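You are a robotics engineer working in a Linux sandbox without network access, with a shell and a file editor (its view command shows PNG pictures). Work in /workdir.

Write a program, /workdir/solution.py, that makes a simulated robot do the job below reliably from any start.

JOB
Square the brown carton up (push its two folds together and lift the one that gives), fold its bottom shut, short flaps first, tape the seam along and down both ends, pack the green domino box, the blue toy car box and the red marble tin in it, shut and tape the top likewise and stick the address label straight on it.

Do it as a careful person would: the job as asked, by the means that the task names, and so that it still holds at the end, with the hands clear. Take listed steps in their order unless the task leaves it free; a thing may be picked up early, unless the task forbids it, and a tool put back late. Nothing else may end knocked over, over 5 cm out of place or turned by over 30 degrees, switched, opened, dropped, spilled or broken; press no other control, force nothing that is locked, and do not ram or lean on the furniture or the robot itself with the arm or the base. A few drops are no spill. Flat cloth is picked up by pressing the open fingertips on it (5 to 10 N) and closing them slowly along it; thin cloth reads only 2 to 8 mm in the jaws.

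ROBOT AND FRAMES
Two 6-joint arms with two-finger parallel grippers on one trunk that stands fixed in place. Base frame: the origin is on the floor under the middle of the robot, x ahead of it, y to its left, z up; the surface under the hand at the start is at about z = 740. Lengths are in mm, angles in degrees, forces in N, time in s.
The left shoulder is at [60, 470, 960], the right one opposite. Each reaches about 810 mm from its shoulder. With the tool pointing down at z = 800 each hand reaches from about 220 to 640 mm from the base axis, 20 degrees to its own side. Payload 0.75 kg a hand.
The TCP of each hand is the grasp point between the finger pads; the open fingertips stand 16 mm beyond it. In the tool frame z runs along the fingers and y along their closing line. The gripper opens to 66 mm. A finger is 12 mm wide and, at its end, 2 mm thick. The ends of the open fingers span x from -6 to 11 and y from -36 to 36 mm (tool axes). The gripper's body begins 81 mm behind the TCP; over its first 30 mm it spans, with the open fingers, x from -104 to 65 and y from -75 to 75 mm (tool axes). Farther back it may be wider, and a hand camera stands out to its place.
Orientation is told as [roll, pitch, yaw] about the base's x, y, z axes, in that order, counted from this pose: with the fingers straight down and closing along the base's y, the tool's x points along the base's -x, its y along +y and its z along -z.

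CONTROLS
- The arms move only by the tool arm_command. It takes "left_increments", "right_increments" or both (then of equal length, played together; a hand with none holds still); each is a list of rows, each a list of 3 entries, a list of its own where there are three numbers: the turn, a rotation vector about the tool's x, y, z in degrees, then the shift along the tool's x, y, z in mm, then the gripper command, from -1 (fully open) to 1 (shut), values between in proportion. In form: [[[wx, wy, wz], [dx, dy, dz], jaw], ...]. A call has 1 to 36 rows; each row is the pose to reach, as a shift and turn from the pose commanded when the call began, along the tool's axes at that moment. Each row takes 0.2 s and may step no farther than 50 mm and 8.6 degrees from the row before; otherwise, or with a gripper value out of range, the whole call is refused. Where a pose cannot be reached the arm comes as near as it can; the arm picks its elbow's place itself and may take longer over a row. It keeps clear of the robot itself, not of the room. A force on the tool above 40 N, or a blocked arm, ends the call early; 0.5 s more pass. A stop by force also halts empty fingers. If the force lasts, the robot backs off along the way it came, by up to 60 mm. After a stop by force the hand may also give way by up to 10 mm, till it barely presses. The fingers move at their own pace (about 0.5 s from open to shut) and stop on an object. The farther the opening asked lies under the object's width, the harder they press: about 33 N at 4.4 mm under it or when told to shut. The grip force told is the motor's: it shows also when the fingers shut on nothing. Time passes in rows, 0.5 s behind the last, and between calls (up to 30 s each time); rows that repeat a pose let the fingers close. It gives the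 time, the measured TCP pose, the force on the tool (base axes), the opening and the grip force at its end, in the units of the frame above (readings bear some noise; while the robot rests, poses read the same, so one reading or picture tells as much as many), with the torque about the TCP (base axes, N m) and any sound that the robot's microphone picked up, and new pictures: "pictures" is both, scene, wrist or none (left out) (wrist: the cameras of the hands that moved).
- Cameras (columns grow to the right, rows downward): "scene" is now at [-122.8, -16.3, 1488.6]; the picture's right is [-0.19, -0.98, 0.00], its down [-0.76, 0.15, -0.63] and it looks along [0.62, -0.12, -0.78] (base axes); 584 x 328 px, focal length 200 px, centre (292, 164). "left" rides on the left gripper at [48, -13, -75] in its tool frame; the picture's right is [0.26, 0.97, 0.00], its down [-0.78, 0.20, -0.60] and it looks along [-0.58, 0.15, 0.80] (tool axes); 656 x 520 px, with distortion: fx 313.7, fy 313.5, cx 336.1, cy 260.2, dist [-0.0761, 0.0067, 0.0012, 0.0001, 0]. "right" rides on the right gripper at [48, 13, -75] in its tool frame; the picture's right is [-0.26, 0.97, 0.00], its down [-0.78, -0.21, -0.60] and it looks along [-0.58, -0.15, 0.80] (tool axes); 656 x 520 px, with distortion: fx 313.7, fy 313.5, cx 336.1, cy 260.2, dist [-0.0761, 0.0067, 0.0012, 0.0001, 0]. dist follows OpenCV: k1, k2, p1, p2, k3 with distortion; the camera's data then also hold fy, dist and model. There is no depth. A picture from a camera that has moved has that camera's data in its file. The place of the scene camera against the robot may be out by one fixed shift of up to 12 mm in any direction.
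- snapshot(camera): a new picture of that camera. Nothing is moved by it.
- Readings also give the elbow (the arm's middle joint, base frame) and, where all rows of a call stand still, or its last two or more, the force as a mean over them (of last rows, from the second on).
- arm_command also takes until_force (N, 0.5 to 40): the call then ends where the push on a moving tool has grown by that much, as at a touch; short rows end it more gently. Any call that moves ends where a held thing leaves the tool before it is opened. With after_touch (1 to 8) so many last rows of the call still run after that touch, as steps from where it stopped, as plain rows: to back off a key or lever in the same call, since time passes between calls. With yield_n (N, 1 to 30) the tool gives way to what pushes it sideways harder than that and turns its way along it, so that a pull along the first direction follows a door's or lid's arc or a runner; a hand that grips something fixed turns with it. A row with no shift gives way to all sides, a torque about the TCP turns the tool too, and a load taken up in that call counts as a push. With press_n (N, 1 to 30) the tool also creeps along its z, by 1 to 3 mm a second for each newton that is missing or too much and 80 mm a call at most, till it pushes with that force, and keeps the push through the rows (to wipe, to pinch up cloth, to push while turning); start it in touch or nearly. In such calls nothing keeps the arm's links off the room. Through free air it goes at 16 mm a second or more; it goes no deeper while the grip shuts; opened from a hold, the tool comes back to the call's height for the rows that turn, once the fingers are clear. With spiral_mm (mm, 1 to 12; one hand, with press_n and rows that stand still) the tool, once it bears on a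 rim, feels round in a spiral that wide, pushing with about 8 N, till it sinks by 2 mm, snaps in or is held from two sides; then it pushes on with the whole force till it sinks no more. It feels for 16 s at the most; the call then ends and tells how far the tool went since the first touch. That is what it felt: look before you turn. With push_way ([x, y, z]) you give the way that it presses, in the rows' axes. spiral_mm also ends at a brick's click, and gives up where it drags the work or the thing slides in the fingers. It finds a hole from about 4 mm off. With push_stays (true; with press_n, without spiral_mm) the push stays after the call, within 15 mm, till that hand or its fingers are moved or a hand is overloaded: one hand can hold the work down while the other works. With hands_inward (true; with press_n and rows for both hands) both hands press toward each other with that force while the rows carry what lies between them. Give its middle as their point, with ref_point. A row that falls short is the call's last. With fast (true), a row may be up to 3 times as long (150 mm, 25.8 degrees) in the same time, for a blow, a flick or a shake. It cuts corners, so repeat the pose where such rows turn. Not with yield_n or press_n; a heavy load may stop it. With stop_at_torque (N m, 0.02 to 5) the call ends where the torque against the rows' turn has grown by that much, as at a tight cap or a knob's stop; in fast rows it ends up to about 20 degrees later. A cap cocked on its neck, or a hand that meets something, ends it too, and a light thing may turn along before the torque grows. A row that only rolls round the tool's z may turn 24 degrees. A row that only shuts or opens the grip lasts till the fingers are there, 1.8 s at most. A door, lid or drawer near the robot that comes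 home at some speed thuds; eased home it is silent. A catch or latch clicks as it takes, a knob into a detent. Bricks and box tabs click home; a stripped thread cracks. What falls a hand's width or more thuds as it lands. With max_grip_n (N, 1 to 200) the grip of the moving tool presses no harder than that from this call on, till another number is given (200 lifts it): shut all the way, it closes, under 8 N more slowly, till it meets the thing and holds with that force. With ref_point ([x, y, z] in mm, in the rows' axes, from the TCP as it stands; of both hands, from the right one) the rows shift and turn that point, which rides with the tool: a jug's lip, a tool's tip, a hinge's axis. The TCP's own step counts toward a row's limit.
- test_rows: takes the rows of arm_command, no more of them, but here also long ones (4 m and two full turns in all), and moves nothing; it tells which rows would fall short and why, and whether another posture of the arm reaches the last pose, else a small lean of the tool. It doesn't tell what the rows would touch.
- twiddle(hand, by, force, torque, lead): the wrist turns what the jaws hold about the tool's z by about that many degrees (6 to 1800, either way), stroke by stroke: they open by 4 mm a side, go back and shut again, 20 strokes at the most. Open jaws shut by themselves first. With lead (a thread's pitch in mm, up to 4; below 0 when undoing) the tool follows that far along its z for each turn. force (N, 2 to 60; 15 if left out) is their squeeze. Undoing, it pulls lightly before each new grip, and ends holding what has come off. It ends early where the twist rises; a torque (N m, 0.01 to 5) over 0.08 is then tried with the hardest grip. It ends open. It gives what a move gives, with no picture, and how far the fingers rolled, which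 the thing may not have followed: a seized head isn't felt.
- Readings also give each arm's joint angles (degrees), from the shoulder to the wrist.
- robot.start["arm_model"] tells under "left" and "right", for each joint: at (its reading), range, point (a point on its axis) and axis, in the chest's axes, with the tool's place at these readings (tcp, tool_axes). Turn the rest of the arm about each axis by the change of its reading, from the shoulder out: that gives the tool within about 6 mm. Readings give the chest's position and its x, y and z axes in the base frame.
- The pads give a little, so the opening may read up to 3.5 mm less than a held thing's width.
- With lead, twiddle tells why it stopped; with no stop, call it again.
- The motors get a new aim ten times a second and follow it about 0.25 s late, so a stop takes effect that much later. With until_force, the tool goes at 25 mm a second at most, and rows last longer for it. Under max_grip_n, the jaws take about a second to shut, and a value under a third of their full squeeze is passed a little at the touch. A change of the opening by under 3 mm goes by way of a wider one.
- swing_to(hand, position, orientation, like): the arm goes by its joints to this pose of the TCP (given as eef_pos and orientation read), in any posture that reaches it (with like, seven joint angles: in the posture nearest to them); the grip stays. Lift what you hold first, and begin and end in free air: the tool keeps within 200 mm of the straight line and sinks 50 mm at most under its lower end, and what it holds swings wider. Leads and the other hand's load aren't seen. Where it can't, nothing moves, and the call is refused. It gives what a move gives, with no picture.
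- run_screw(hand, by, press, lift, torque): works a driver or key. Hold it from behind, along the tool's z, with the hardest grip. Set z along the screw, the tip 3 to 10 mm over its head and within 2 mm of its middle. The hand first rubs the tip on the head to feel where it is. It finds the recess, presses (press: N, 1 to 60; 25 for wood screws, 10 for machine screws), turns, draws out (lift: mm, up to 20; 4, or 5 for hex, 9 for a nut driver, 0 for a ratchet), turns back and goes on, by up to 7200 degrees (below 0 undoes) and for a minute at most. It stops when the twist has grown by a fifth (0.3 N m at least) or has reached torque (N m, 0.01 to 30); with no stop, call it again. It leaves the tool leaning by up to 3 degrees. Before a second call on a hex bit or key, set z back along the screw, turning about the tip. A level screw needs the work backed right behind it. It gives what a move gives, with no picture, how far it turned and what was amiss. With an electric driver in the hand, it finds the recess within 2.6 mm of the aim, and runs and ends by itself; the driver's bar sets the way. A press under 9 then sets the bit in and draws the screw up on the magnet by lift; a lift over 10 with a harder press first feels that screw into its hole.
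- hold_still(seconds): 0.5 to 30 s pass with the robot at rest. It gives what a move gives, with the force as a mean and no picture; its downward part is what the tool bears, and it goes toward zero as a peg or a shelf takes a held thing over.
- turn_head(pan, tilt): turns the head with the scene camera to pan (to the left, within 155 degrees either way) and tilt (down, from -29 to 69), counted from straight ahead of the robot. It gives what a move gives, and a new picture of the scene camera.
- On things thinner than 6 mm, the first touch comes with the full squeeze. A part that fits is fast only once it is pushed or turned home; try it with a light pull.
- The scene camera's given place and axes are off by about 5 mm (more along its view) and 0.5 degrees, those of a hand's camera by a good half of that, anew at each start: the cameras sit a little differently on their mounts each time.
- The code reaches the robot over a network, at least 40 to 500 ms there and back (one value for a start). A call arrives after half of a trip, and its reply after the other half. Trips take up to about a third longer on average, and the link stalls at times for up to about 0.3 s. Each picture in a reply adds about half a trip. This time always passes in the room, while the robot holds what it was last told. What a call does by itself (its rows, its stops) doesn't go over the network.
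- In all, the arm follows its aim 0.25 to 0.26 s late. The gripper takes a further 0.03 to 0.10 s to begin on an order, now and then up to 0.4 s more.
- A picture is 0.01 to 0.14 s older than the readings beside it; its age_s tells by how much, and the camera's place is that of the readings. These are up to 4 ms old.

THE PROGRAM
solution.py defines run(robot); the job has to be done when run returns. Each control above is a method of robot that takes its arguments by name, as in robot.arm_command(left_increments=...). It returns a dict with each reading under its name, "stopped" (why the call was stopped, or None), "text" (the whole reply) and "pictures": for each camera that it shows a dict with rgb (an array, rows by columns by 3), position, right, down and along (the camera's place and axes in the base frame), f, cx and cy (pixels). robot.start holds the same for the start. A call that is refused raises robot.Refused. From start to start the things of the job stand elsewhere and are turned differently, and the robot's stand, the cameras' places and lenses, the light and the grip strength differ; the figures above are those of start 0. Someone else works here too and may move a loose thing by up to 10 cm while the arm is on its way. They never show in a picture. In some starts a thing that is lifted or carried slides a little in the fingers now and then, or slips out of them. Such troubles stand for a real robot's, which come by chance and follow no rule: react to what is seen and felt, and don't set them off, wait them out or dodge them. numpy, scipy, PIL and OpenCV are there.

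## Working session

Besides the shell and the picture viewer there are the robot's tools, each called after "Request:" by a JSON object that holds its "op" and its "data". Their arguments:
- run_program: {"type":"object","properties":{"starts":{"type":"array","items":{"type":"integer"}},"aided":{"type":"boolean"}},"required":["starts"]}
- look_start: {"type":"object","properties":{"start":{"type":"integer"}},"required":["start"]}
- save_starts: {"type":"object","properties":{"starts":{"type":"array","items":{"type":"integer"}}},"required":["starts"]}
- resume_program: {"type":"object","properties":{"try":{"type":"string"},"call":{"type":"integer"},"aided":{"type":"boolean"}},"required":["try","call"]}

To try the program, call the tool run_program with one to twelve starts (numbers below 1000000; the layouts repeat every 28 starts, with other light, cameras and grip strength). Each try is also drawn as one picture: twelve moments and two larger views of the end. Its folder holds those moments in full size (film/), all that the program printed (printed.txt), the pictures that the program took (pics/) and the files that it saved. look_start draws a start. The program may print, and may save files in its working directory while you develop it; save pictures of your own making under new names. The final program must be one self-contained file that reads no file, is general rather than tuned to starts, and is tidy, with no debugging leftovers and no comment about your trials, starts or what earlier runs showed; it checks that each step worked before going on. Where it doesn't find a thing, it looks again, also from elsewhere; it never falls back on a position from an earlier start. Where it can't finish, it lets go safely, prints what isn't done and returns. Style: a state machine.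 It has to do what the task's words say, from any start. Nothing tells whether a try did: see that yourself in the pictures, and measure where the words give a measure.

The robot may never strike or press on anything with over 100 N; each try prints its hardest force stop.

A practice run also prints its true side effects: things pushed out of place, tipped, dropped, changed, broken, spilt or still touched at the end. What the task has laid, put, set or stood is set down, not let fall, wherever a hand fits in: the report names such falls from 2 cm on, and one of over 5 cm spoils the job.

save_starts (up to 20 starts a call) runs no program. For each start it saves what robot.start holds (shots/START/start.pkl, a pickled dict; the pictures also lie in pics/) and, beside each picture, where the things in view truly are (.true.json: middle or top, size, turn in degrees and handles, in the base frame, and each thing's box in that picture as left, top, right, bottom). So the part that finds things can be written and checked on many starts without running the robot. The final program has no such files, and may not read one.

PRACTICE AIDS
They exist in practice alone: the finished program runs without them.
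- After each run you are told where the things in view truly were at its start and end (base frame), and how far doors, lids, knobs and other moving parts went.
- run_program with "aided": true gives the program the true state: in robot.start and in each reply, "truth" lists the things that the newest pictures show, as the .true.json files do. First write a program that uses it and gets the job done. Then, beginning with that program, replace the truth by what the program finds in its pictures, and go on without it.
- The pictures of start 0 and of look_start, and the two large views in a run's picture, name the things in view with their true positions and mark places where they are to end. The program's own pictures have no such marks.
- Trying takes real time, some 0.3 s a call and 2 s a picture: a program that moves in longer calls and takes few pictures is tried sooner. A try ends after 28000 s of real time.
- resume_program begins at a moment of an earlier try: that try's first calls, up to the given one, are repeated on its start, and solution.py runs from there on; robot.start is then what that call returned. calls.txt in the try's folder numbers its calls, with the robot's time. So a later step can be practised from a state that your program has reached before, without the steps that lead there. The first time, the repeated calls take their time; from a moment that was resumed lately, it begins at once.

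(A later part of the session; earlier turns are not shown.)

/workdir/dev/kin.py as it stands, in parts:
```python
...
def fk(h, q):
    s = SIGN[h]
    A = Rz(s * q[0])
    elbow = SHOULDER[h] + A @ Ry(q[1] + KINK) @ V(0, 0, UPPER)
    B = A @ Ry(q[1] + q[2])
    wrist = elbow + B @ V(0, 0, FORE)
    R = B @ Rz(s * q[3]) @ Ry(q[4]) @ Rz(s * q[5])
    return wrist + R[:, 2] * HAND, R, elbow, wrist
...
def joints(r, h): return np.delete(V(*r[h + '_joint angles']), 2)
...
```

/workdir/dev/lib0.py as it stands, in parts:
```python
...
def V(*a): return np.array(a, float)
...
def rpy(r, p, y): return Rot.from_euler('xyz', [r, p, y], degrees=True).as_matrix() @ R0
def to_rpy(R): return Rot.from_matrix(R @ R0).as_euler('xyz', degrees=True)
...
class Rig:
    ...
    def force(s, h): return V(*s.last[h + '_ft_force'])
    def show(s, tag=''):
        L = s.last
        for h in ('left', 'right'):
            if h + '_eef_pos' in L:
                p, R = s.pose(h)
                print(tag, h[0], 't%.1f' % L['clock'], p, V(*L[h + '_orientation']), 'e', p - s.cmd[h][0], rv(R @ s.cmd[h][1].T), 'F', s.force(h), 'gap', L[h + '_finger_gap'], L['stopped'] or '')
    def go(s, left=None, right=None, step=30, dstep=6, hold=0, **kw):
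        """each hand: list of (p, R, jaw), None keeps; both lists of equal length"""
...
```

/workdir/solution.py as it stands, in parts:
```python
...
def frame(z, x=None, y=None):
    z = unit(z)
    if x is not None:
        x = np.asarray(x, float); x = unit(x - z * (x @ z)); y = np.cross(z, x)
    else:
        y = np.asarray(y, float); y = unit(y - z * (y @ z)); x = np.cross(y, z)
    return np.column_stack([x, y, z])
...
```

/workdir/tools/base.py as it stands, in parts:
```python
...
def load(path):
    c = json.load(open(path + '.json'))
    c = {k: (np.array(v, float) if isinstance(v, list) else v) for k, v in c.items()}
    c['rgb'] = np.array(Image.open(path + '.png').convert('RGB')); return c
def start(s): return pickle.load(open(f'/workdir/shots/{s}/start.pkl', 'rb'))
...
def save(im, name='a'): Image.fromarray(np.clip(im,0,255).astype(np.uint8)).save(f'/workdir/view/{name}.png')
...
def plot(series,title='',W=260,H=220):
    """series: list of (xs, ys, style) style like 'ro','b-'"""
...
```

View /workdir/view/a.png

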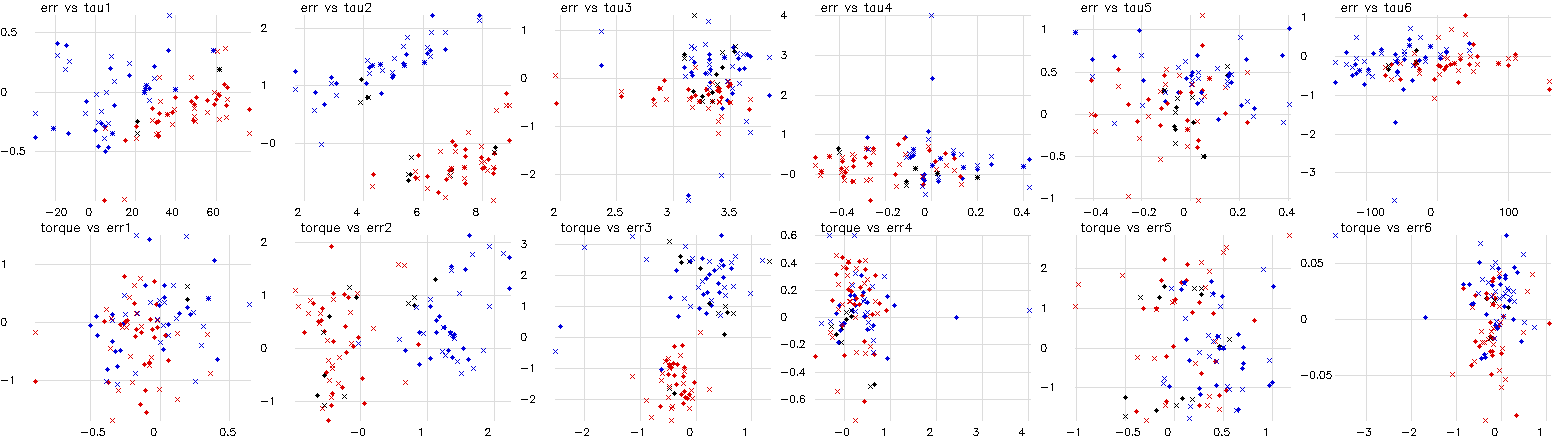

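```bash
cd /workdir/dev && cat > e3.py <<'EOF'
import pickle
def run(robot):
    g = Rig(robot); h='right'; out=[]
    g.go(left=(V(330, 520, 1050), rpy(0, 0, 0)))
    def cmdpos():
        o=[]
        for d in ((-900,0,0),(0,900,0),(0,0,-900)):
            o.append(robot.test_rows(right_increments=[[[0,0,0],list(d),-1]])['text'][40:110])
        return o
    print(cmdpos())
    q0 = V(35, 25, 85, 10, 65, 20); p,R,_,_ = fk(h,q0); print(p,to_rpy(R))
    g.last = robot.swing_to(hand=h, position=p.tolist(), orientation=to_rpy(R).tolist()); g.cmd[h]=(p,R); g.show('swing'); print(g.last['text'][-300:])
    g.go(right=(p,R)); g.show('zero')
    robot.hold_still(seconds=3); g.go(right=(p,R)); g.show('zero')
    for j in range(6):
        for d in [2,4,4.4,4.8,4.4,4,3.6,3.2,2.8,2.4,2,1,0,-2,-4,-3.6,-3.2,-2.8,-2.4,-2,-1.6,-1,0]:
            q=q0+d*(np.arange(6)==j); a=fk(h,q)
            r=g.go(right=(a[0],a[1])); out.append((j,d,joints(r,h)-q,g.force(h),r['clock']))
    pickle.dump(out,open('hy.pkl','wb'))
    R=rpy(0,0,0)
    g.go(right=[(V(400,-200,850),R),(V(400,-200,790),R)]); g.show('above')
    r=g.go(right=(V(400,-200,750),R),until_force=5,step=3); g.show('touch'); print(r['text'][-300:])
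    g.go(right=(g.cmd[h][0],)); g.show('zero')
    for k in range(10):
        g.go(right=(g.cmd[h][0]-V(0,0,3),),hold=1); g.show('press')
    for k in range(12):
        g.go(right=(g.cmd[h][0]+V(0,0,4),),hold=1); g.show('up')
    print(' ' * 2500)
EOF
cat lib0.py kin.py e3.py > ../solution.py
```

```text
(no output)
```

Request:
{"op": "run_program", "data": {"starts": [7]}}

```text
start 7: the program ran to its end; ended at 191 s after 171 calls; force stops 0; side effects: none; picture: runs/005_start7/film.png
truly, at the start (base frame, mm): brown carton middle [426.0, -65.0, 742.0], turned -90.0 degrees; green domino box middle [370.0, 183.0, 758.0], turned 28.0 degrees; brown carton inside top [381.0, -65.0, 828.0], turned -90.0 degrees; blue toy car box middle [471.0, 357.0, 760.0], turned -71.0 degrees; red marble tin middle [294.0, -446.0, 766.0], turned -81.0 degrees; address label middle [579.0, 170.0, 815.0], turned -119.0 degrees; brown carton front bottom flap middle [332.0, -65.0, 742.0], turned to 0.0 degrees (shut 90.0, open 0.0); brown carton left bottom flap middle [336.0, -29.0, 749.0], turned to 0.0 degrees (shut 90.0, open 0.0); brown carton back bottom flap middle [332.0, -234.0, 752.0], turned to 0.0 degrees (shut 90.0, open 0.0); brown carton left wall middle [426.0, -30.0, 749.0], turned to 2.0 degrees (shut 90.0, open 0.0); brown carton back wall middle [425.0, -235.0, 752.0], turned to 178.0 degrees (shut 90.0, open 0.0); brown carton front top flap middle [520.0, -65.0, 742.0], turned to 0.0 degrees (shut 90.0, open 0.0); brown carton left top flap middle [516.0, -30.0, 749.0], turned to 0.0 degrees (shut 90.0, open 0.0); brown carton back top flap middle [519.0, -235.0, 752.0], turned to 0.0 degrees (shut 90.0, open 0.0); label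 feeder middle [607.0, 154.0, 777.0], turned -119.0 degrees; red tape gun middle [521.0, -446.0, 769.0], turned -10.0 degrees
truly, at the end (base frame, mm): brown carton middle [425.0, -65.0, 742.0], turned -90.0 degrees; green domino box middle [370.0, 183.0, 758.0], turned 28.0 degrees; brown carton inside top [380.0, -65.0, 828.0], turned -90.0 degrees; blue toy car box middle [471.0, 357.0, 760.0], turned -71.0 degrees; red marble tin middle [294.0, -446.0, 766.0], turned -81.0 degrees; address label middle [579.0, 170.0, 815.0], turned -119.0 degrees; brown carton back wall middle [426.0, -235.0, 752.0], turned to 178.0 degrees (shut 90.0, open 0.0); brown carton back bottom flap middle [332.0, -235.0, 752.0], turned to 0.0 degrees (shut 90.0, open 0.0); brown carton back top flap middle [520.0, -234.0, 752.0], turned to 0.0 degrees (shut 90.0, open 0.0); brown carton front bottom flap middle [331.0, -65.0, 742.0], turned to 0.1 degrees (shut 90.0, open 0.0); brown carton left wall middle [425.0, -30.0, 749.0], turned to 2.0 degrees (shut 90.0, open 0.0); brown carton left bottom flap middle [335.0, -30.0, 749.0], turned to 0.0 degrees (shut 90.0, open 0.0); brown carton front top flap middle [519.0, -64.0, 742.0], turned to -0.0 degrees (shut 90.0, open 0.0); brown carton left top flap middle [515.0, -29.0, 749.0], turned to 0.0 degrees (shut 90.0, open 0.0); red tape gun middle [521.0, -446.0, 769.0], turned -10.0 degrees; label feeder middle [607.0, 154.0, 777.0], turned -119.0 degrees
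truly, parts that move: brown carton front bottom flap turns from 90 (shut) to 0 (open) degrees: 0 at the start, 0 to 0.1 on the way, 0.1 at the end; brown carton left bottom flap turns from 90 (shut) to 0 (open) degrees: 0 at the start, 0 to 0 on the way, 0 at the end; brown carton back bottom flap turns from 90 (shut) to 0 (open) degrees: 0 at the start, 0 to 0 on the way, 0 at the end; brown carton left wall turns from 90 (shut) to 0 (open) degrees: 2 at the start, 2 to 2 on the way, 2 at the end; brown carton back wall turns from 90 (shut) to 0 (open) degrees: 178 at the start, 178 to 178 on the way, 178 at the end; brown carton front top flap turns from 90 (shut) to 0 (open) degrees: 0 at the start, 0 to 0 on the way, -0 at the end; brown carton left top flap turns from 90 (shut) to 0 (open) degrees: 0 at the start, 0 to 0 on the way, 0 at the end; brown carton back top flap turns from 90 (shut) to 0 (open) degrees: 0 at the start, 0 to 0 on the way, 0 at the end
```

```bash
cd /workdir; grep -v ' l t' runs/005*start7/printed.txt | cut -c1-400| grep -v '^ *$'; python3 - <<'EOF'
exec(open('/workdir/tools/base.py').read())
o=pickle.load(open(glob.glob('/workdir/runs/005*/hy.pkl')[0],'rb'))
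A=[[x for x in o if x[0]==j] for j in range(6)]
save(np.vstack([np.hstack([plot([([x[1] for x in A[j]],[x[2][j] for x in A[j]],'bo-')],'err vs cmd %d'%j) for j in range(6)]),np.hstack([plot([(range(len(o)),[x[2][j] for x in o],'r-')],'err %d'%j) for j in range(6)])]))
print(o[-1][-1]-o[-2][-1])
EOF
```

```text
['1: the arm is stretched; short by 728.0 mm and 0.0 degrees; no clear p', '1: the arm is stretched; short by 753.0 mm and 0.0 degrees; no clear p', '1: joint 5 at its end (1 is at the shoulder); short by 720.0 mm and 0.']
[ 436.3 -168.1  907.5] [10.4 -1.2 11.1]
swing r t6.0 [ 434.8 -168.4  905.4] [ 9.7 -0.7 11.2] e [-1.5 -0.3 -2.1] [-0.8  0.3  0.1] F [ 0.7 -0.3  1.8] gap 65.9 
ight_torque: [-0.09, 0.13, 0.0]
right_finger_gap: 65.9
right_grip_force: 0.1
right_joint angles: [35.3, 25.4, 0.0, 84.7, 9.5, 65.6, 20.4]
right_elbow: [210.0, -366.4, 1203.7]
chest position: [0.1, 0.0, 960.0]
chest axes: [[1.0, 0.0, 0.0], [0.0, 1.0, 0.0], [0.0, 0.0, 1.0]]
head pan, tilt: [4.3, 59.2]
zero r t7.1 [ 435.2 -168.5  904.6] [ 9.9 -0.7 11.1] e [-1.1 -0.4 -2.9] [-0.6  0.4  0. ] F [0.9 0.  2.2] gap 65.9 
zero r t12.0 [ 434.8 -168.9  903.6] [ 9.8 -0.5 11.1] e [-1.5 -0.8 -3.9] [-0.8  0.5  0. ] F [-0.5 -0.3  2.1] gap 65.9 
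above r t159.9 [ 399.  -201.2  789. ] [0.  0.3 0. ] e [-1.  -1.2 -1. ] [0.  0.3 0. ] F [1.2 1.5 1.8] gap 65.9 
touch r t162.4 [ 399.5 -200.9  772.1] [0.1 0.2 0. ] e [0. 0. 0.] [0. 0. 0.] F [-1.3 -0.3  2.7] gap 65.9 stopped in row 8 (right hand): the force on the tool changed by as much as was asked; the commanded pose now lies on the row's line, as far along as the tool got
10.0]
chest position: [0.0, 0.0, 960.0]
chest axes: [[1.0, 0.0, 0.0001], [0.0, 1.0, 0.0], [-0.0001, 0.0, 1.0]]
head pan, tilt: [4.3, 59.2]
stopped in row 8 (right hand): the force on the tool changed by as much as was asked; the commanded pose now lies on the row's line, as far along as the tool got
zero r t163.4 [ 399.5 -200.8  772.2] [0.  0.2 0. ] e [0.  0.1 0.1] [-0.1 -0.   0. ] F [-1.4 -0.4  1.1] gap 65.9 
press r t164.7 [ 399.5 -200.8  772.2] [0.  0.2 0. ] e [0.  0.1 3.1] [-0.1 -0.   0. ] F [-1.  -1.7  3. ] gap 65.8 
press r t165.9 [ 399.9 -200.2  772.1] [0.2 0.  0. ] e [0.4 0.7 6. ] [ 0.1 -0.2 -0. ] F [-2.5 -1.3  3.6] gap 65.8 
press r t167.2 [ 400.7 -199.4  771.9] [ 0.3 -0.2  0.1] e [1.2 1.5 8.8] [ 0.2 -0.4  0.1] F [-2.7 -3.3  7.1] gap 65.5 
press r t168.4 [ 401.1 -199.1  771.7] [ 0.4 -0.3  0.2] e [ 1.6  1.8 11.6] [ 0.3 -0.5  0.2] F [-6.3 -5.1 13.9] gap 65.3 
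press r t169.7 [ 402.  -198.5  771.6] [ 0.6 -0.5  0.3] e [ 2.5  2.4 14.5] [ 0.5 -0.7  0.3] F [-7.8 -6.7 18.9] gap 65.1 
press r t170.9 [ 402.9 -197.3  771.5] [ 0.8 -0.9  0.4] e [ 3.4  3.6 17.4] [ 0.7 -1.1  0.4] F [-7.6 -6.9 21.2] gap 64.9 
press r t172.2 [ 403.6 -197.   771.3] [ 1.  -1.   0.5] e [ 4.1  3.9 20.2] [ 0.9 -1.2  0.5] F [-8.4 -7.4 22.7] gap 64.9 
press r t173.5 [ 404.7 -196.1  771.1] [ 1.2 -1.3  0.6] e [ 5.2  4.8 23. ] [ 1.1 -1.5  0.6] F [-9.5 -8.9 25.9] gap 64.8 
press r t174.7 [ 405.9 -195.3  771.1] [ 1.4 -1.6  0.7] e [ 6.4  5.6 26. ] [ 1.3 -1.8  0.7] F [-10.1 -10.   29.8] gap 64.5 
press r t176.0 [ 406.4 -194.9  771. ] [ 1.5 -1.7  0.7] e [ 6.9  6.  28.9] [ 1.4 -1.9  0.7] F [-12.6 -11.5  33.1] gap 64.7 
up r t177.2 [ 406.4 -194.7  771. ] [ 1.6 -1.8  0.7] e [ 6.9  6.2 24.9] [ 1.5 -2.   0.7] F [-8.7 -9.  29. ] gap 65.0 
up r t178.5 [ 406.5 -194.7  771.1] [ 1.6 -1.8  0.7] e [ 7.   6.2 21. ] [ 1.5 -2.   0.7] F [-7.  -7.3 25.1] gap 65.1 
up r t179.7 [ 406.4 -194.9  771.3] [ 1.5 -1.7  0.5] e [ 6.9  6.  17.2] [ 1.4 -1.9  0.5] F [-4.6 -4.1 18.8] gap 65.6 
up r t181.0 [ 406.1 -195.2  771.4] [ 1.4 -1.6  0. ] e [ 6.6  5.7 13.3] [ 1.3 -1.8  0. ] F [-0.8 -0.2 13. ] gap 66.2 
up r t182.3 [ 405.9 -195.5  771.6] [ 1.3 -1.4 -0.5] e [6.4 5.4 9.5] [ 1.2 -1.6 -0.5] F [1.8 1.8 7.9] gap 66.2 
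up r t183.6 [ 404.4 -196.7  771.5] [ 0.9 -0.9 -0.5] e [4.9 4.2 5.4] [ 0.8 -1.1 -0.5] F [3.1 2.7 4.7] gap 66.2 
up r t184.8 [ 402.3 -197.9  772. ] [ 0.5 -0.4 -0.5] e [2.8 3.  1.9] [ 0.4 -0.6 -0.5] F [3.1 2.8 2.9] gap 66.2 
up r t186.1 [ 400.9 -199.3  772. ] [ 0.1  0.1 -0.5] e [ 1.4  1.6 -2.1] [-0.  -0.1 -0.5] F [4.6 3.3 0.4] gap 66.2 
up r t187.3 [ 398.6 -201.   772.4] [-0.3  0.7 -0.5] e [-0.9 -0.1 -5.7] [-0.4  0.5 -0.5] F [ 3.1  1.9 -1.2] gap 66.2 
up r t188.6 [ 397.4 -202.2  772.7] [-0.6  1.  -0.3] e [-2.1 -1.3 -9.4] [-0.7  0.8 -0.3] F [ 3.5  3.8 -4. ] gap 66.2 
up r t189.8 [ 397.4 -202.3  777.2] [-0.6  1.  -0.3] e [-2.1 -1.4 -8.9] [-0.7  0.8 -0.3] F [ 2.6  2.7 -3.5] gap 66.2 
up r t191.1 [ 396.9 -202.4  780.1] [-0.7  1.1 -0.3] e [ -2.6  -1.5 -10. ] [-0.8  0.9 -0.3] F [ 2.4  1.5 -3.5] gap 66.2 
1.299999999999983
```

View /workdir/view/a.png

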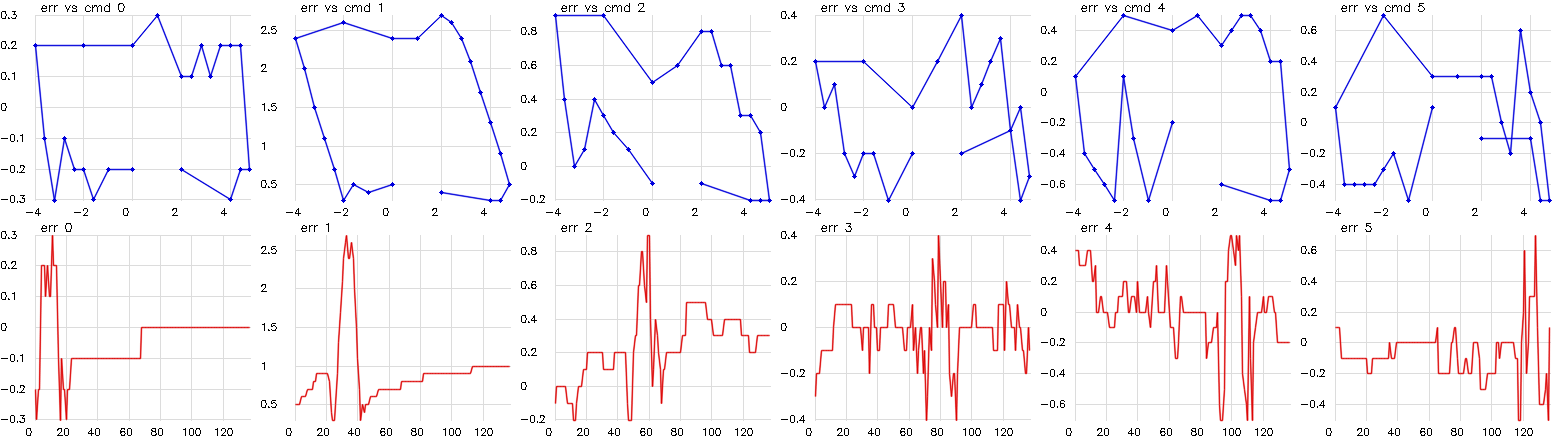

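```bash
mkdir -p /workdir/src && cd /workdir/src && cat > a_geo.py <<'EOF'
import numpy as np
import cv2
from scipy import ndimage
from scipy.optimize import least_squares
from scipy.spatial.transform import Rotation

# ---------------------------------------------------------------- geometry

TABLE = 740.0
UP = np.array([0.0, 0.0, 1.0])
TOOL_DOWN = np.diag([-1.0, 1.0, -1.0])


def V(*values):
    return np.array(values, float)


def norm(v):
    return float(np.linalg.norm(v))


def unit(v):
    return np.asarray(v, float) / norm(v)


def wrap(angle, period=360.0):
    return (angle + period / 2) % period - period / 2


def sind(angle):
    return np.sin(np.radians(angle))


def cosd(angle):
    return np.cos(np.radians(angle))


def heading(v):
    return float(np.degrees(np.arctan2(v[1], v[0])))


def Rx(a):
    c, s = cosd(a), sind(a)
    return np.array([[1, 0, 0], [0, c, -s], [0, s, c]])


def Ry(a):
    c, s = cosd(a), sind(a)
    return np.array([[c, 0, s], [0, 1, 0], [-s, 0, c]])


def Rz(a):
    c, s = cosd(a), sind(a)
    return np.array([[c, -s, 0], [s, c, 0], [0, 0, 1]])


def turn(vector):
    """Rotation matrix of a rotation vector in degrees."""
    return cv2.Rodrigues(np.radians(np.asarray(vector, float)))[0]


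def turn_of(R):
    """Rotation vector, in degrees, of a rotation matrix."""
    return Rotation.from_matrix(R).as_rotvec(degrees=True)


def from_rpy(angles):
    return Rz(angles[2]) @ Ry(angles[1]) @ Rx(angles[0]) @ TOOL_DOWN


def to_rpy(R):
    return Rotation.from_matrix(R @ TOOL_DOWN).as_euler("xyz", degrees=True)


def axes(z, x=None, y=None):
    """Axes with the given z, and with x or y as near as can be to the given one."""
    z = unit(z)
    if x is not None:
        y = np.cross(z, x)
    x = unit(np.cross(y, z))
    return np.column_stack([x, np.cross(z, x), z])


class Pose:
    """A rigid frame. pose @ other chains frames; pose.at(...) maps points out of it."""

    def __init__(self, p, R=None):
        self.p = np.array(p, float)
        self.R = np.eye(3) if R is None else np.array(R, float)

    def __matmul__(self, other):
        return Pose(self.p + self.R @ other.p, self.R @ other.R)

    def __add__(self, shift):
        return Pose(self.p + shift, self.R)

    def inv(self):
        return Pose(-self.R.T @ self.p, self.R.T)

    def at(self, *point):
        return np.asarray(point[0] if len(point) == 1 else point, float) @ self.R.T + self.p

    def local(self, points):
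        return (np.asarray(points, float) - self.p) @ self.R

    def shifted(self, *shift):
        return Pose(self.at(*shift), self.R)

    def turned(self, vector, about):
        R = turn(vector)
        return Pose(about + R @ (self.p - about), R @ self.R)

    def blend(self, other, t):
        return Pose(self.p + t * (other.p - self.p), self.R @ turn(t * turn_of(self.R.T @ other.R)))

    def gap(self, other):
        return norm(self.p - other.p), norm(turn_of(self.R.T @ other.R))

    @property
    def yaw(self):
        return heading(self.R[:, 0])


class Trouble(Exception):
    """A step that did not work out."""


# ---------------------------------------------------------------- arm kinematics

SHOULDER = {"left": V(60, 470, 960), "right": V(60, -470, 960)}
SIDE = {"left": 1.0, "right": -1.0}
UPPER_ARM, ELBOW_KINK, FOREARM, HAND = 305.94, 11.31, 300.0, 199.8
JOINT_LOW = V(-175, -104, 2, -175, -105, -175)
JOINT_HIGH = V(175, 70, 178, 175, 126, 175)


def links(side, q):
    """Elbow, wrist centre and tool pose at the given joint angles."""
    s = -SIDE[side]
    waist = Rz(s * q[0])
    elbow = SHOULDER[side] + UPPER_ARM * (waist @ Ry(q[1] + ELBOW_KINK))[:, 2]
    forearm = waist @ Ry(q[1] + q[2])
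    wrist = elbow + FOREARM * forearm[:, 2]
    R = forearm @ Rz(s * q[3]) @ Ry(q[4]) @ Rz(s * q[5])
    return elbow, wrist, Pose(wrist + HAND * R[:, 2], R)


def forward(side, q):
    return links(side, q)[2]


def postures(side, pose):
    """The two sets of joint angles that give a tool pose (none if it is too far)."""
    s = -SIDE[side]
    w = pose.p - HAND * pose.R[:, 2] - SHOULDER[side]
    d = norm(w)
    if not 60 < d < UPPER_ARM + FOREARM - 0.3:
        return []
    lean = np.degrees(np.arctan2(np.hypot(w[0], w[1]), w[2]))
    q2 = lean - ELBOW_KINK - np.degrees(np.arccos((UPPER_ARM**2 + d * d - FOREARM**2) / (2 * UPPER_ARM * d)))
    q3 = lean - q2 + np.degrees(np.arccos((FOREARM**2 + d * d - UPPER_ARM**2) / (2 * FOREARM * d)))
    M = (Rz(heading(w)) @ Ry(q2 + q3)).T @ pose.R
    q4, q6 = heading(M[:, 2]), heading([-M[2, 0], M[2, 1]])
    q5 = np.degrees(np.arccos(np.clip(M[2, 2], -1, 1)))
    return [V(s * heading(w), q2, q3, s * wrap(q4 + flip), sign * q5, s * wrap(q6 + flip))
            for flip, sign in ((0, 1), (180, -1))]


def nearest_posture(side, pose, near):
    options = [near + wrap(q - near) for q in postures(side, pose)]
    return min(options, key=lambda q: norm(q - near)) if options else None


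def slack(q):
    """Degrees left to the nearest joint limit; a nearly straight elbow counts as one."""
    return float(min(np.min(q - JOINT_LOW), np.min(JOINT_HIGH - q), q[2] - 22))
EOF
cat > b_rig.py <<'EOF'

# ---------------------------------------------------------------- moving the arms

OPEN, SHUT = -1.0, 1.0


def jaw_for(gap):
    return float(np.clip(1 - gap / 33.0, OPEN, SHUT))


class Arm:
    """One arm. All poses and joint angles are true ones, that is readings plus offsets."""

    def __init__(self, side):
        self.side = side
        self.offsets = np.zeros(6)      # true joint angles less the motors' readings
        self.mount = None               # the hand camera in the tool frame
        self.q_read = None
        self.aim = None                 # pose last commanded, as the motors count
        self.q_goal = None              # joint angles last asked for
        self.play = np.zeros(6)         # the way each joint last moved, -1 to 1
        self.trim = np.zeros(6)         # lag that the friction model leaves over
        self.jaw = OPEN
        self.force = np.zeros(3)
        self.gap = 66.0

    def read(self, reply):
        self.q_read = np.delete(V(*reply[self.side + "_joint angles"]), 2)
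        self.as_read = Pose(reply[self.side + "_eef_pos"], from_rpy(reply[self.side + "_orientation"]))
        self.force = V(*reply[self.side + "_ft_force"])
        self.torque = V(*reply[self.side + "_torque"])
        self.gap = reply[self.side + "_finger_gap"]

    @property
    def q(self):
        return self.q_read + self.offsets

    @property
    def pose(self):
        return forward(self.side, self.q)

    @property
    def goal(self):
        return forward(self.side, self.q_goal)

    def lag(self, q, play):
        """How far the joints rest from their command, through weight and friction."""
        elbow, wrist, tool = links(self.side, q)
        out = Rz(-SIDE[self.side] * q[0])[:, 0]
        e, w, t = ((p - SHOULDER[self.side]) @ out / 1000 for p in (elbow, wrist, tool.p))
        load = 9.81 * (0.92 * e + 0.87 * w + 0.3 * t)
        sag = V(0, 0.21 * load, 0.3, 0, 0, 0)
        friction = V(0.2, 0.7 + 0.055 * load, 0.45, 0.25, 0.45, 0.3)
        return sag - friction * play + self.trim

    def command_for(self, q, play):
        return forward(self.side, q - self.offsets - self.lag(q, play))

    def solve(self, pose, near=None):
        q = nearest_posture(self.side, pose, self.q_goal if near is None else near)
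        if q is None or slack(q) < 0:
            raise Trouble("the %s hand cannot reach %s" % (self.side, np.round(pose.p)))
        return q


class Rig:
    """Both arms, and the calls that move them."""

    ROW_MM, ROW_DEG, ROWS = 49.0, 8.4, 36

    def __init__(self, robot):
        self.robot = robot
        self.left, self.right = self.arms = Arm("left"), Arm("right")
        self.calls = 0
        self.take(robot.start)
        for arm in self.arms:
            arm.aim, arm.q_goal = arm.as_read, arm.q

    def take(self, reply):
        self.reply = reply
        for arm in self.arms:
            if arm.side + "_eef_pos" in reply:
                arm.read(reply)
        return reply

    def call(self, name, **arguments):
        self.calls += 1
        return self.take(getattr(self.robot, name)(**arguments))

    def swing(self, arm, q):
        """Go by the joints through free air. This also makes the commanded pose known exactly."""
        arm.play = np.clip((q - arm.q) / 0.5, -1, 1)
        arm.trim = np.zeros(6)
        aim = arm.command_for(q, arm.play)
        self.call("swing_to", hand=arm.side, position=aim.p.tolist(), orientation=to_rpy(aim.R).tolist(),
                  like=np.insert(q - arm.offsets, 2, 0).tolist())
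        arm.aim, arm.q_goal = aim, np.array(q)

    def run(self, joints, jaws=None, **options):
        """Play lists of joint angles, one list for each moving arm, in step. True if not stopped."""
        count = max(len(qs) for qs in joints.values())
        state = {arm: (arm.aim, arm.q_goal, arm.play, arm.jaw) for arm in joints}
        rows = {arm: [] for arm in joints}
        for i in range(count):
            new, parts = {}, 1
            for arm, qs in joints.items():
                aim, q, play, jaw = state[arm]
                q_new = qs[min(i, len(qs) - 1)]
                play = np.clip(play + (q_new - q) / 0.15, -1, 1)
                if jaws and arm in jaws:
                    jaw = jaws[arm][min(i, len(jaws[arm]) - 1)]
                new[arm] = (arm.command_for(q_new, play), q_new, play, jaw)
                mm, deg = aim.gap(new[arm][0])
                parts = max(parts, int(np.ceil(max(mm / self.ROW_MM, deg / self.ROW_DEG))))
            for arm in joints:
                old = state[arm]
                for t in np.arange(1, parts + 1) / parts:
                    rows[arm].append((old[0].blend(new[arm][0], t), old[1] + t * (new[arm][1] - old[1])) + new[arm][2:])
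            state = new
        count = len(next(iter(rows.values())))
        size = int(np.ceil(count / np.ceil(count / self.ROWS)))
        for first in range(0, count, size):
            if not self.send({arm: r[first:first + size] for arm, r in rows.items()}, options):
                return False
        return True

    def send(self, rows, options):
        arguments = dict(options, pictures="none")
        for arm, arm_rows in rows.items():
            steps = [(arm.aim.inv() @ row[0], row[3]) for row in arm_rows]
            arguments[arm.side + "_increments"] = [[turn_of(s.R).tolist(), s.p.tolist(), float(jaw)] for s, jaw in steps]
        reply = self.call("arm_command", **arguments)
        for arm, arm_rows in rows.items():
            if not reply["stopped"]:
                arm.aim, arm.q_goal, arm.play, arm.jaw = arm_rows[-1]
                continue
            # After a stop the command lies on the rows' line, as far along as the tool got.
            line = [(arm.aim, arm.q_goal, arm.play, arm.jaw)] + arm_rows
            points = [(a[0].blend(b[0], t), b) for a, b in zip(line, line[1:]) for t in np.linspace(0, 1, 11)]
            arm.aim, row = min(points, key=lambda c: np.dot(c[0].gap(arm.as_read), (1, 1)))
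            arm.q_goal, arm.play, arm.jaw = arm.q, row[2], row[3]
        return not reply["stopped"]

    def move(self, paths, step=25.0, spin=6.0, hold=0, **options):
        """Move tools along straight lines through poses; paths maps each arm to its poses."""
        paths = {arm: p if isinstance(p, list) else [p] for arm, p in paths.items()}
        now = {arm: arm.goal for arm in paths}
        joints = {arm: [] for arm in paths}
        for i in range(max(len(p) for p in paths.values())):
            ahead = {arm: p[min(i, len(p) - 1)] for arm, p in paths.items()}
            parts = max(1, *(int(np.ceil(max(np.divide(now[arm].gap(ahead[arm]), (step, spin))) - 1e-6)) for arm in paths))
            for arm in paths:
                for t in np.arange(1, parts + 1) / parts:
                    joints[arm].append(arm.solve(now[arm].blend(ahead[arm], t), joints[arm][-1] if joints[arm] else None))
            now = ahead
        return self.run({arm: qs + qs[-1:] * hold for arm, qs in joints.items()}, **options)

    def glide(self, targets, step=42.0, spin=7.5):
        """Move by the joints, evenly, through lists of joint angles."""
        targets = {arm: q if isinstance(q, list) else [q] for arm, q in targets.items()}
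        joints = {}
        for arm, stops in targets.items():
            joints[arm], q = [], arm.q_goal
            for stop in stops:
                probe = [forward(arm.side, q + t * (stop - q)) for t in np.linspace(0, 1, 9)]
                parts = max(max(np.divide(a.gap(b), (step, spin))) for a, b in zip(probe, probe[1:])) * 8
                parts = int(np.ceil(max(parts, np.abs(stop - q).max() / 10, 1)))
                joints[arm] += [q + t * (stop - q) for t in np.arange(1, parts + 1) / parts]
                q = stop
        return self.run(joints)

    def settle(self, *arms, within=1.0, tries=3):
        """Correct what is left between the goal and the reading. For free air only."""
        for _ in range(tries):
            off = [a for a in arms if a.pose.gap(a.goal)[0] > within or a.pose.gap(a.goal)[1] > 0.6 * within]
            if not off:
                return
            for arm in off:
                error = arm.q - arm.q_goal
                error[np.abs(error) < V(0.06, 0.06, 0.08, 0.15, 0.15, 0.25)] = 0
                reverse = (error * arm.play > 0) & (np.abs(error) > 0.15)
                arm.play = np.where(reverse, -np.sign(error), arm.play)
                arm.trim = np.clip(arm.trim + np.where(reverse, 0.4, 0.9) * error, -3, 3)
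            self.run({arm: [arm.q_goal] for arm in off})

    def grip(self, jaws, rows=3, **options):
        self.run({arm: [arm.q_goal] * rows for arm in jaws}, {arm: [jaw] for arm, jaw in jaws.items()}, **options)

    def picture(self, source):
        """A new picture of the scene camera or of an arm's camera, with its true place."""
        name = source if source == "scene" else source.side
        data = self.call("snapshot", camera=name)["pictures"][name]
        if source == "scene":
            return Camera(data, self.head @ Camera.told(data))
        return Camera(data, source.pose @ source.mount)
EOF
cat > c_cam.py <<'EOF'

# ---------------------------------------------------------------- cameras


class Camera:
    """A picture together with the pose (x right, y down, z along) and lens that it was taken with."""

    def __init__(self, data, pose=None):
        self.rgb = np.asarray(data["rgb"])
        self.pose = pose or self.told(data)
        self.f = V(data["f"], data.get("fy", data["f"]))
        self.centre = V(data["cx"], data["cy"])
        self.dist = np.array(data.get("dist", np.zeros(5)), float)

    @staticmethod
    def told(data):
        return Pose(data["position"], axes(data["along"], x=data["right"]))

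    def project(self, points):
        local = self.pose.local(points)
        depth = np.maximum(local[..., 2], 1.0)
        x, y = np.clip(local[..., 0] / depth, -2, 2), np.clip(local[..., 1] / depth, -2, 2)
        k1, k2, p1, p2, k3 = self.dist
        r2 = x * x + y * y
        k = 1 + r2 * (k1 + r2 * (k2 + r2 * k3))
        return self.centre + self.f * np.stack([x * k + 2 * p1 * x * y + p2 * (r2 + 2 * x * x),
                                                y * k + p1 * (r2 + 2 * y * y) + 2 * p2 * x * y], -1)

    def normalised(self, pixels):
        K = np.array([[self.f[0], 0, self.centre[0]], [0, self.f[1], self.centre[1]], [0, 0, 1]])
        pixels = np.asarray(pixels, float).reshape(-1, 1, 2)
        return cv2.undistortPointsIter(pixels, K, self.dist, None, None, (3, 20, 1e-9))[:, 0]

    def rays(self, pixels):
        flat = self.normalised(pixels)
        return np.column_stack([flat, np.ones(len(flat))]) @ self.pose.R.T

    def on_level(self, pixels, z):
        rays = self.rays(pixels)
        return self.pose.p + rays * (z - self.pose.p[2]) / np.minimum(rays[:, 2:], -1e-3)
EOF
cat > /workdir/dev/devlib.py <<'EOF'

# ---- dev helpers
import pickle, base64, zlib
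np.set_printoptions(precision=1, suppress=True, linewidth=200)
KNOWN = ('clock', 'left_', 'right_', 'chest', 'head pan', 'left joints', 'right joints', 'truth')
_take = Rig.take
def take(self, reply):
    extra = [l for l in reply.get('text', '').split('\n') if l and not l.startswith(KNOWN)]
    if extra: print('  #%d' % self.calls, ' | '.join(extra)[:260])
    return _take(self, reply)
Rig.take = take
def show(tag, *arms):
    for a in arms:
        print('%s #%d t%.0f %s' % (tag, G.calls, G.reply.get('clock', 0), a.side[0]), a.pose.p, 'e', a.pose.p - a.goal.p, turn_of(a.pose.R @ a.goal.R.T), 'q', a.q.round(), 'F', a.force, 'gap', a.gap)
PICS = []
def snap(src, tag):
    c = G.picture(src); name = '%s_%s' % (tag, (src if src == 'scene' else src.side)[0])
    cv2.imwrite(name + '.png', c.rgb[..., ::-1])
    meta = dict(p=c.pose.p, R=c.pose.R, f=c.f, centre=c.centre, dist=c.dist, truth=G.reply.get('truth'), arms={a.side: (a.q, a.gap) for a in G.arms})
    pickle.dump(meta, open(name + '.pk', 'wb'))
    return c
def truth(src='scene'):
    r = G.call('snapshot', camera=src); return {t['name'].replace('brown carton', 'c').strip(): t for t in r['truth']}
def angles(T): return ' '.join('%s=%.0f' % (''.join(w[0] for w in n.split()[1:]), t['now']) for n, t in sorted(T.items()) if 'now' in t)
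CAL = {7: {'left': ([0.55, 0.13, -0.08, -1.68, 0.49, -0.14], [0.17, 0.01, -0.05, -2.0, 2.72, -0.35]), 'right': ([1.86, 0.07, 0.18, -4.76, -0.85, -2.96], [-0.09, -0.1, -0.02, 3.57, 1.36, -3.7])},
       0: {'left': ([0.59, -0.47, 0.48, 0.31, -3.11, -2.29], [-0.23, -0.14, 0.08, 1.51, -2.88, -5.06]), 'right': ([-0.62, -0.43, -0.04, -0.18, 1.15, 2.43], [-0.04, -0.16, 0.02, -2.14, -1.15, 1.74])}}
def devrig(robot, s):
    global G
    G = Rig(robot); G.head = Pose((0, 0, 0))
    for a in G.arms:
        off, cam = CAL[s][a.side]; m = a.as_read.inv() @ Camera.told(robot.start['pictures'][a.side])
        a.offsets = V(*off); a.mount = Pose(m.p + cam[3:], turn(cam[:3]) @ m.R); a.q_goal = a.q
    return G
def look_pose(arm, eye, target, spin):
    """tool pose that puts the camera at eye looking at target; spin turns about the view"""
    z = unit(np.subtract(target, eye))
    return Pose(eye, axes(z, x=V(0.01, 1, 0.013)) @ Rz(spin)) @ arm.mount.inv()
def best_look(arm, eye, target, zmin=790):
    best = None
    for spin in range(0, 360, 10):
        P = look_pose(arm, eye, target, spin)
        low = min(P.at(p)[2] for p in [(0, 40, 16), (0, -40, 16)] + [(x, y, -81) for x in (-104, 65) for y in (-75, 75)])
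        for q in postures(arm.side, P)[:1]:
            if slack(q) > 4 and low > zmin and q[4] > 12:
                c = norm((q - V(20, 20, 90, 0, 70, 0)) * V(0, .3, .3, 1, .5, .5))
                if best is None or c < best[0]: best = (c, q)
    return None if best is None else best[1]
def save_state(obj, tag):
    r = G.robot; G.robot = None; rep = G.reply; G.reply = None
    pickle.dump(obj, open('state_%s.pk' % tag, 'wb')); G.robot = r; G.reply = rep
    print('STATE', tag, 'at call', G.calls)
def done(): print(' ' * 2500)
EOF
cat > /workdir/dev/e4.py <<'EOF'
def run(robot):
    g = devrig(robot, 7); L, R = g.arms
    g.swing(L, V(10, 0, 90, 0, 90, 0)); g.swing(R, V(10, 0, 90, 0, 90, 0)); show('park', L, R)
    snap('scene', 's0')
    gun = Pose((521, -446, 769), Rz(-10))
    views = [((60, 0, 230), (60, 0, 0)), ((130, 0, 170), (130, 0, 0)), ((-60, 0, 230), (-60, 0, 0)), ((90, 140, 110), (125, 0, 0)), ((0, 150, 110), (-20, 0, 0)), ((100, -170, 110), (125, 0, 0)), ((-20, -170, 110), (-20, 0, 0)), ((170, 120, 150), (125, 0, 0)), ((-220, 0, 150), (-80, 0, 0))]
    for i, (e, t) in enumerate(views):
        q = best_look(R, gun.at(e), gun.at(t), 806)
        if q is None: print(i, 'none'); continue
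        P = forward('right', q)
        g.move({R: R.goal + V(0, 0, max(0, 930 - R.goal.p[2]))})
        g.glide({R: nearest_posture('right', P + V(0, 0, max(0, 930 - P.p[2])), q)}); g.move({R: P}, hold=2); show('v%d' % i, R); snap(R, 'gun%d' % i)
    g.move({R: R.goal + V(0, 0, 120)})
    P = Pose((420, -100, 960), axes((0, 1, 0), x=(0, 0, -1)))
    g.glide({R: postures('right', P)[0]})
    q = best_look(L, V(420, 60, 1200), V(420, -180, 960), 900); g.glide({L: q}); show('hand', L, R)
    for k in range(4):
        g.glide({R: R.q_goal * V(1, 1, 1, 1, 1, 0) + V(0, 0, 0, 0, 0, -135 + 90 * k)}); snap(L, 'hand%d' % k); show('hand', R)
    done()
EOF
cat > /workdir/tools/mk <<'EOF'
#!/bin/bash
# mk exp.py : build a dev solution
cd /workdir; cat src/[a-y]_*.py dev/devlib.py dev/$1 > solution.py; python3 -m py_compile solution.py && echo built; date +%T
EOF
chmod +x /workdir/tools/mk; /workdir/tools/mk e4.py
```

```text
built
17:44:39
```

Request:
{"op": "run_program", "data": {"starts": [7]}}

```text
start 7: the program crashed; ended at 40 s after 24 calls; force stops 0; side effects: none; picture: runs/006_start7/film.png
truly, at the start (base frame, mm): brown carton middle [426.0, -65.0, 742.0], turned -90.0 degrees; green domino box middle [370.0, 183.0, 758.0], turned 28.0 degrees; brown carton inside top [381.0, -65.0, 828.0], turned -90.0 degrees; blue toy car box middle [471.0, 357.0, 760.0], turned -71.0 degrees; red marble tin middle [294.0, -446.0, 766.0], turned -81.0 degrees; address label middle [579.0, 170.0, 815.0], turned -119.0 degrees; brown carton front bottom flap middle [332.0, -65.0, 742.0], turned to 0.0 degrees (shut 90.0, open 0.0); brown carton left bottom flap middle [336.0, -29.0, 749.0], turned to 0.0 degrees (shut 90.0, open 0.0); brown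 carton back bottom flap middle [332.0, -234.0, 752.0], turned to 0.0 degrees (shut 90.0, open 0.0); brown carton left wall middle [426.0, -30.0, 749.0], turned to 2.0 degrees (shut 90.0, open 0.0); brown carton back wall middle [425.0, -235.0, 752.0], turned to 178.0 degrees (shut 90.0, open 0.0); brown carton front top flap middle [520.0, -65.0, 742.0], turned to 0.0 degrees (shut 90.0, open 0.0); brown carton left top flap middle [516.0, -30.0, 749.0], turned to 0.0 degrees (shut 90.0, open 0.0); brown carton back top flap middle [519.0, -235.0, 752.0], turned to 0.0 degrees (shut 90.0, open 0.0); label feeder middle [607.0, 154.0, 777.0], turned -119.0 degrees; red tape gun middle [521.0, -446.0, 769.0], turned -10.0 degrees
truly, at the end (base frame, mm): brown carton middle [426.0, -65.0, 742.0], turned -90.0 degrees; green domino box middle [370.0, 183.0, 758.0], turned 28.0 degrees; brown carton inside top [381.0, -65.0, 828.0], turned -90.0 degrees; blue toy car box middle [471.0, 357.0, 760.0], turned -71.0 degrees; red marble tin middle [294.0, -446.0, 766.0], turned -81.0 degrees; address label middle [579.0, 170.0, 815.0], turned -119.0 degrees; red tape gun middle [521.0, -446.0, 769.0], turned -10.0 degrees; brown carton right top flap middle [515.0, -270.0, 745.0], turned to -0.0 degrees (shut 90.0, open 0.0); brown carton right wall middle [425.0, -270.0, 745.0], turned to 2.0 degrees (shut 90.0, open 0.0); brown carton back top flap middle [519.0, -235.0, 752.0], turned to 0.0 degrees (shut 90.0, open 0.0); brown carton back wall middle [425.0, -235.0, 752.0], turned to 178.0 degrees (shut 90.0, open 0.0); brown carton right bottom flap middle [335.0, -270.0, 745.0], turned to -0.0 degrees (shut 90.0, open 0.0); brown carton back bottom flap middle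 [332.0, -234.0, 752.0], turned to 0.0 degrees (shut 90.0, open 0.0); label feeder middle [607.0, 154.0, 777.0], turned -119.0 degrees
truly, parts that move: brown carton front bottom flap turns from 90 (shut) to 0 (open) degrees: 0 at the start, 0 to 0 on the way, 0 at the end; brown carton left bottom flap turns from 90 (shut) to 0 (open) degrees: 0 at the start, 0 to 0 on the way, 0 at the end; brown carton back bottom flap turns from 90 (shut) to 0 (open) degrees: 0 at the start, 0 to 0 on the way, 0 at the end; brown carton left wall turns from 90 (shut) to 0 (open) degrees: 2 at the start, 2 to 2 on the way, 2 at the end; brown carton back wall turns from 90 (shut) to 0 (open) degrees: 178 at the start, 178 to 178 on the way, 178 at the end; brown carton front top flap turns from 90 (shut) to 0 (open) degrees: 0 at the start, 0 to 0 on the way, 0 at the end; brown carton left top flap turns from 90 (shut) to 0 (open) degrees: 0 at the start, 0 to 0 on the way, 0 at the end; brown carton back top flap turns from 90 (shut) to 0 (open) degrees: 0 at the start, 0 to 0 on the way, 0 at the end
park #2 t4 l [ 413.7  407.9 1059.3] e [-0.8  0.4 -0.9] [ 0.1  0.4 -0.3] q [10.  0. 90.  0. 90. -0.] F [5.1 0.1 0.2] gap 65.9
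park #2 t4 r [ 413.4 -406.8 1060.6] e [-1.2  0.7  0.4] [0.1 0.1 0.2] q [10. -0. 90.  0. 90. -0.] F [5.3 0.9 1.6] gap 65.9
  #3 taken
v0 #6 t10 r [ 578.4 -455.5  905.3] e [ 0.4 -2.2  0.4] [-0.5 -0.3 -0.1] q [-10.  50.  48.  32. 100.  47.] F [1.9 0.2 2.3] gap 65.9
  #7 taken
v1 #10 t16 r [ 648.2 -466.2  840.8] e [-0.6 -1.3 -4.1] [-0.  0.  0.] q [-11.  58.  45.  37.  80.  67.] F [ 4.9 -0.4  2.3] gap 65.9
  #11 taken
v2 #14 t23 r [ 459.  -435.8  905.1] e [0.8 0.1 0.2] [-0.2 -0.3  0.4] q [  2.  38.  71.   7. 107.  -3.] F [2.5 0.  2.4] gap 65.9
  #15 taken
3 none
4 none
v5 #18 t31 r [ 615.  -559.3  825.5] e [ 0.4 -1.8  0.4] [-0.2 -0.2 -0.1] q [ -16.   56.   47.   21.   83. -100.] F [-0.8 -0.2  1.8] gap 65.9
  #19 taken
v6 #22 t38 r [ 487.4 -534.9  824.1] e [ 1.5 -0.8 -0.7] [ 0.  -0.3  0.3] q [ -18.   30.   97.   23.   60. -123.] F [ 2.1 -0.6  2.2] gap 65.9
  #23 taken
Traceback (most recent call last):
  File "solution.py", line 475, in run
    g.glide({R: nearest_posture('right', P + V(0, 0, max(0, 930 - P.p[2])), q)}); g.move({R: P}, hold=2); show('v%d' % i, R); snap(R, 'gun%d' % i)
    ~~~~~~~^^^^^^^^^^^^^^^^^^^^^^^^^^^^^^^^^^^^^^^^^^^^^^^^^^^^^^^^^^^^^^^^^^^^^
  File "solution.py", line 341, in glide
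    probe = [forward(arm.side, q + t * (stop - q)) for t in np.linspace(0, 1, 9)]
                                        ~~~~~^~~
TypeError: unsupported operand type(s) for -: 'NoneType' and 'float'
```

```bash
cd /workdir; cat > tools/last <<'EOF'
#!/bin/bash
d=$(ls -dt /workdir/runs/0* | head -1); ln -sfn $d /workdir/L; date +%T; echo $d; grep -v '^ *$' $d/printed.txt | cut -c1-${1:-220}
EOF
chmod +x tools/last; tools/last; ls L
```

```text
17:45:35
/workdir/runs/006_start7
park #2 t4 l [ 413.7  407.9 1059.3] e [-0.8  0.4 -0.9] [ 0.1  0.4 -0.3] q [10.  0. 90.  0. 90. -0.] F [5.1 0.1 0.2] gap 65.9
park #2 t4 r [ 413.4 -406.8 1060.6] e [-1.2  0.7  0.4] [0.1 0.1 0.2] q [10. -0. 90.  0. 90. -0.] F [5.3 0.9 1.6] gap 65.9
  #3 taken
v0 #6 t10 r [ 578.4 -455.5  905.3] e [ 0.4 -2.2  0.4] [-0.5 -0.3 -0.1] q [-10.  50.  48.  32. 100.  47.] F [1.9 0.2 2.3] gap 65.9
  #7 taken
v1 #10 t16 r [ 648.2 -466.2  840.8] e [-0.6 -1.3 -4.1] [-0.  0.  0.] q [-11.  58.  45.  37.  80.  67.] F [ 4.9 -0.4  2.3] gap 65.9
  #11 taken
v2 #14 t23 r [ 459.  -435.8  905.1] e [0.8 0.1 0.2] [-0.2 -0.3  0.4] q [  2.  38.  71.   7. 107.  -3.] F [2.5 0.  2.4] gap 65.9
  #15 taken
3 none
4 none
v5 #18 t31 r [ 615.  -559.3  825.5] e [ 0.4 -1.8  0.4] [-0.2 -0.2 -0.1] q [ -16.   56.   47.   21.   83. -100.] F [-0.8 -0.2  1.8] gap 65.9
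  #19 taken
v6 #22 t38 r [ 487.4 -534.9  824.1] e [ 1.5 -0.8 -0.7] [ 0.  -0.3  0.3] q [ -18.   30.   97.   23.   60. -123.] F [ 2.1 -0.6  2.2] gap 65.9
  #23 taken
Traceback (most recent call last):
  File "solution.py", line 475, in run
    g.glide({R: nearest_posture('right', P + V(0, 0, max(0, 930 - P.p[2])), q)}); g.move({R: P}, hold=2); show('v%d' % i, R); snap(R, 'gun%d' % i)
    ~~~~~~~^^^^^^^^^^^^^^^^^^^^^^^^^^^^^^^^^^^^^^^^^^^^^^^^^^^^^^^^^^^^^^^^^^^^^
  File "solution.py", line 341, in glide
    probe = [forward(arm.side, q + t * (stop - q)) for t in np.linspace(0, 1, 9)]
                                        ~~~~~^~~
TypeError: unsupported operand type(s) for -: 'NoneType' and 'float'
calls.txt
film
film.png
gun0_r.pk
gun0_r.png
gun1_r.pk
gun1_r.png
gun2_r.pk
gun2_r.png
gun5_r.pk
gun5_r.png
gun6_r.pk
gun6_r.png
pics
printed.txt
s0_s.pk
s0_s.png
solution.py
```

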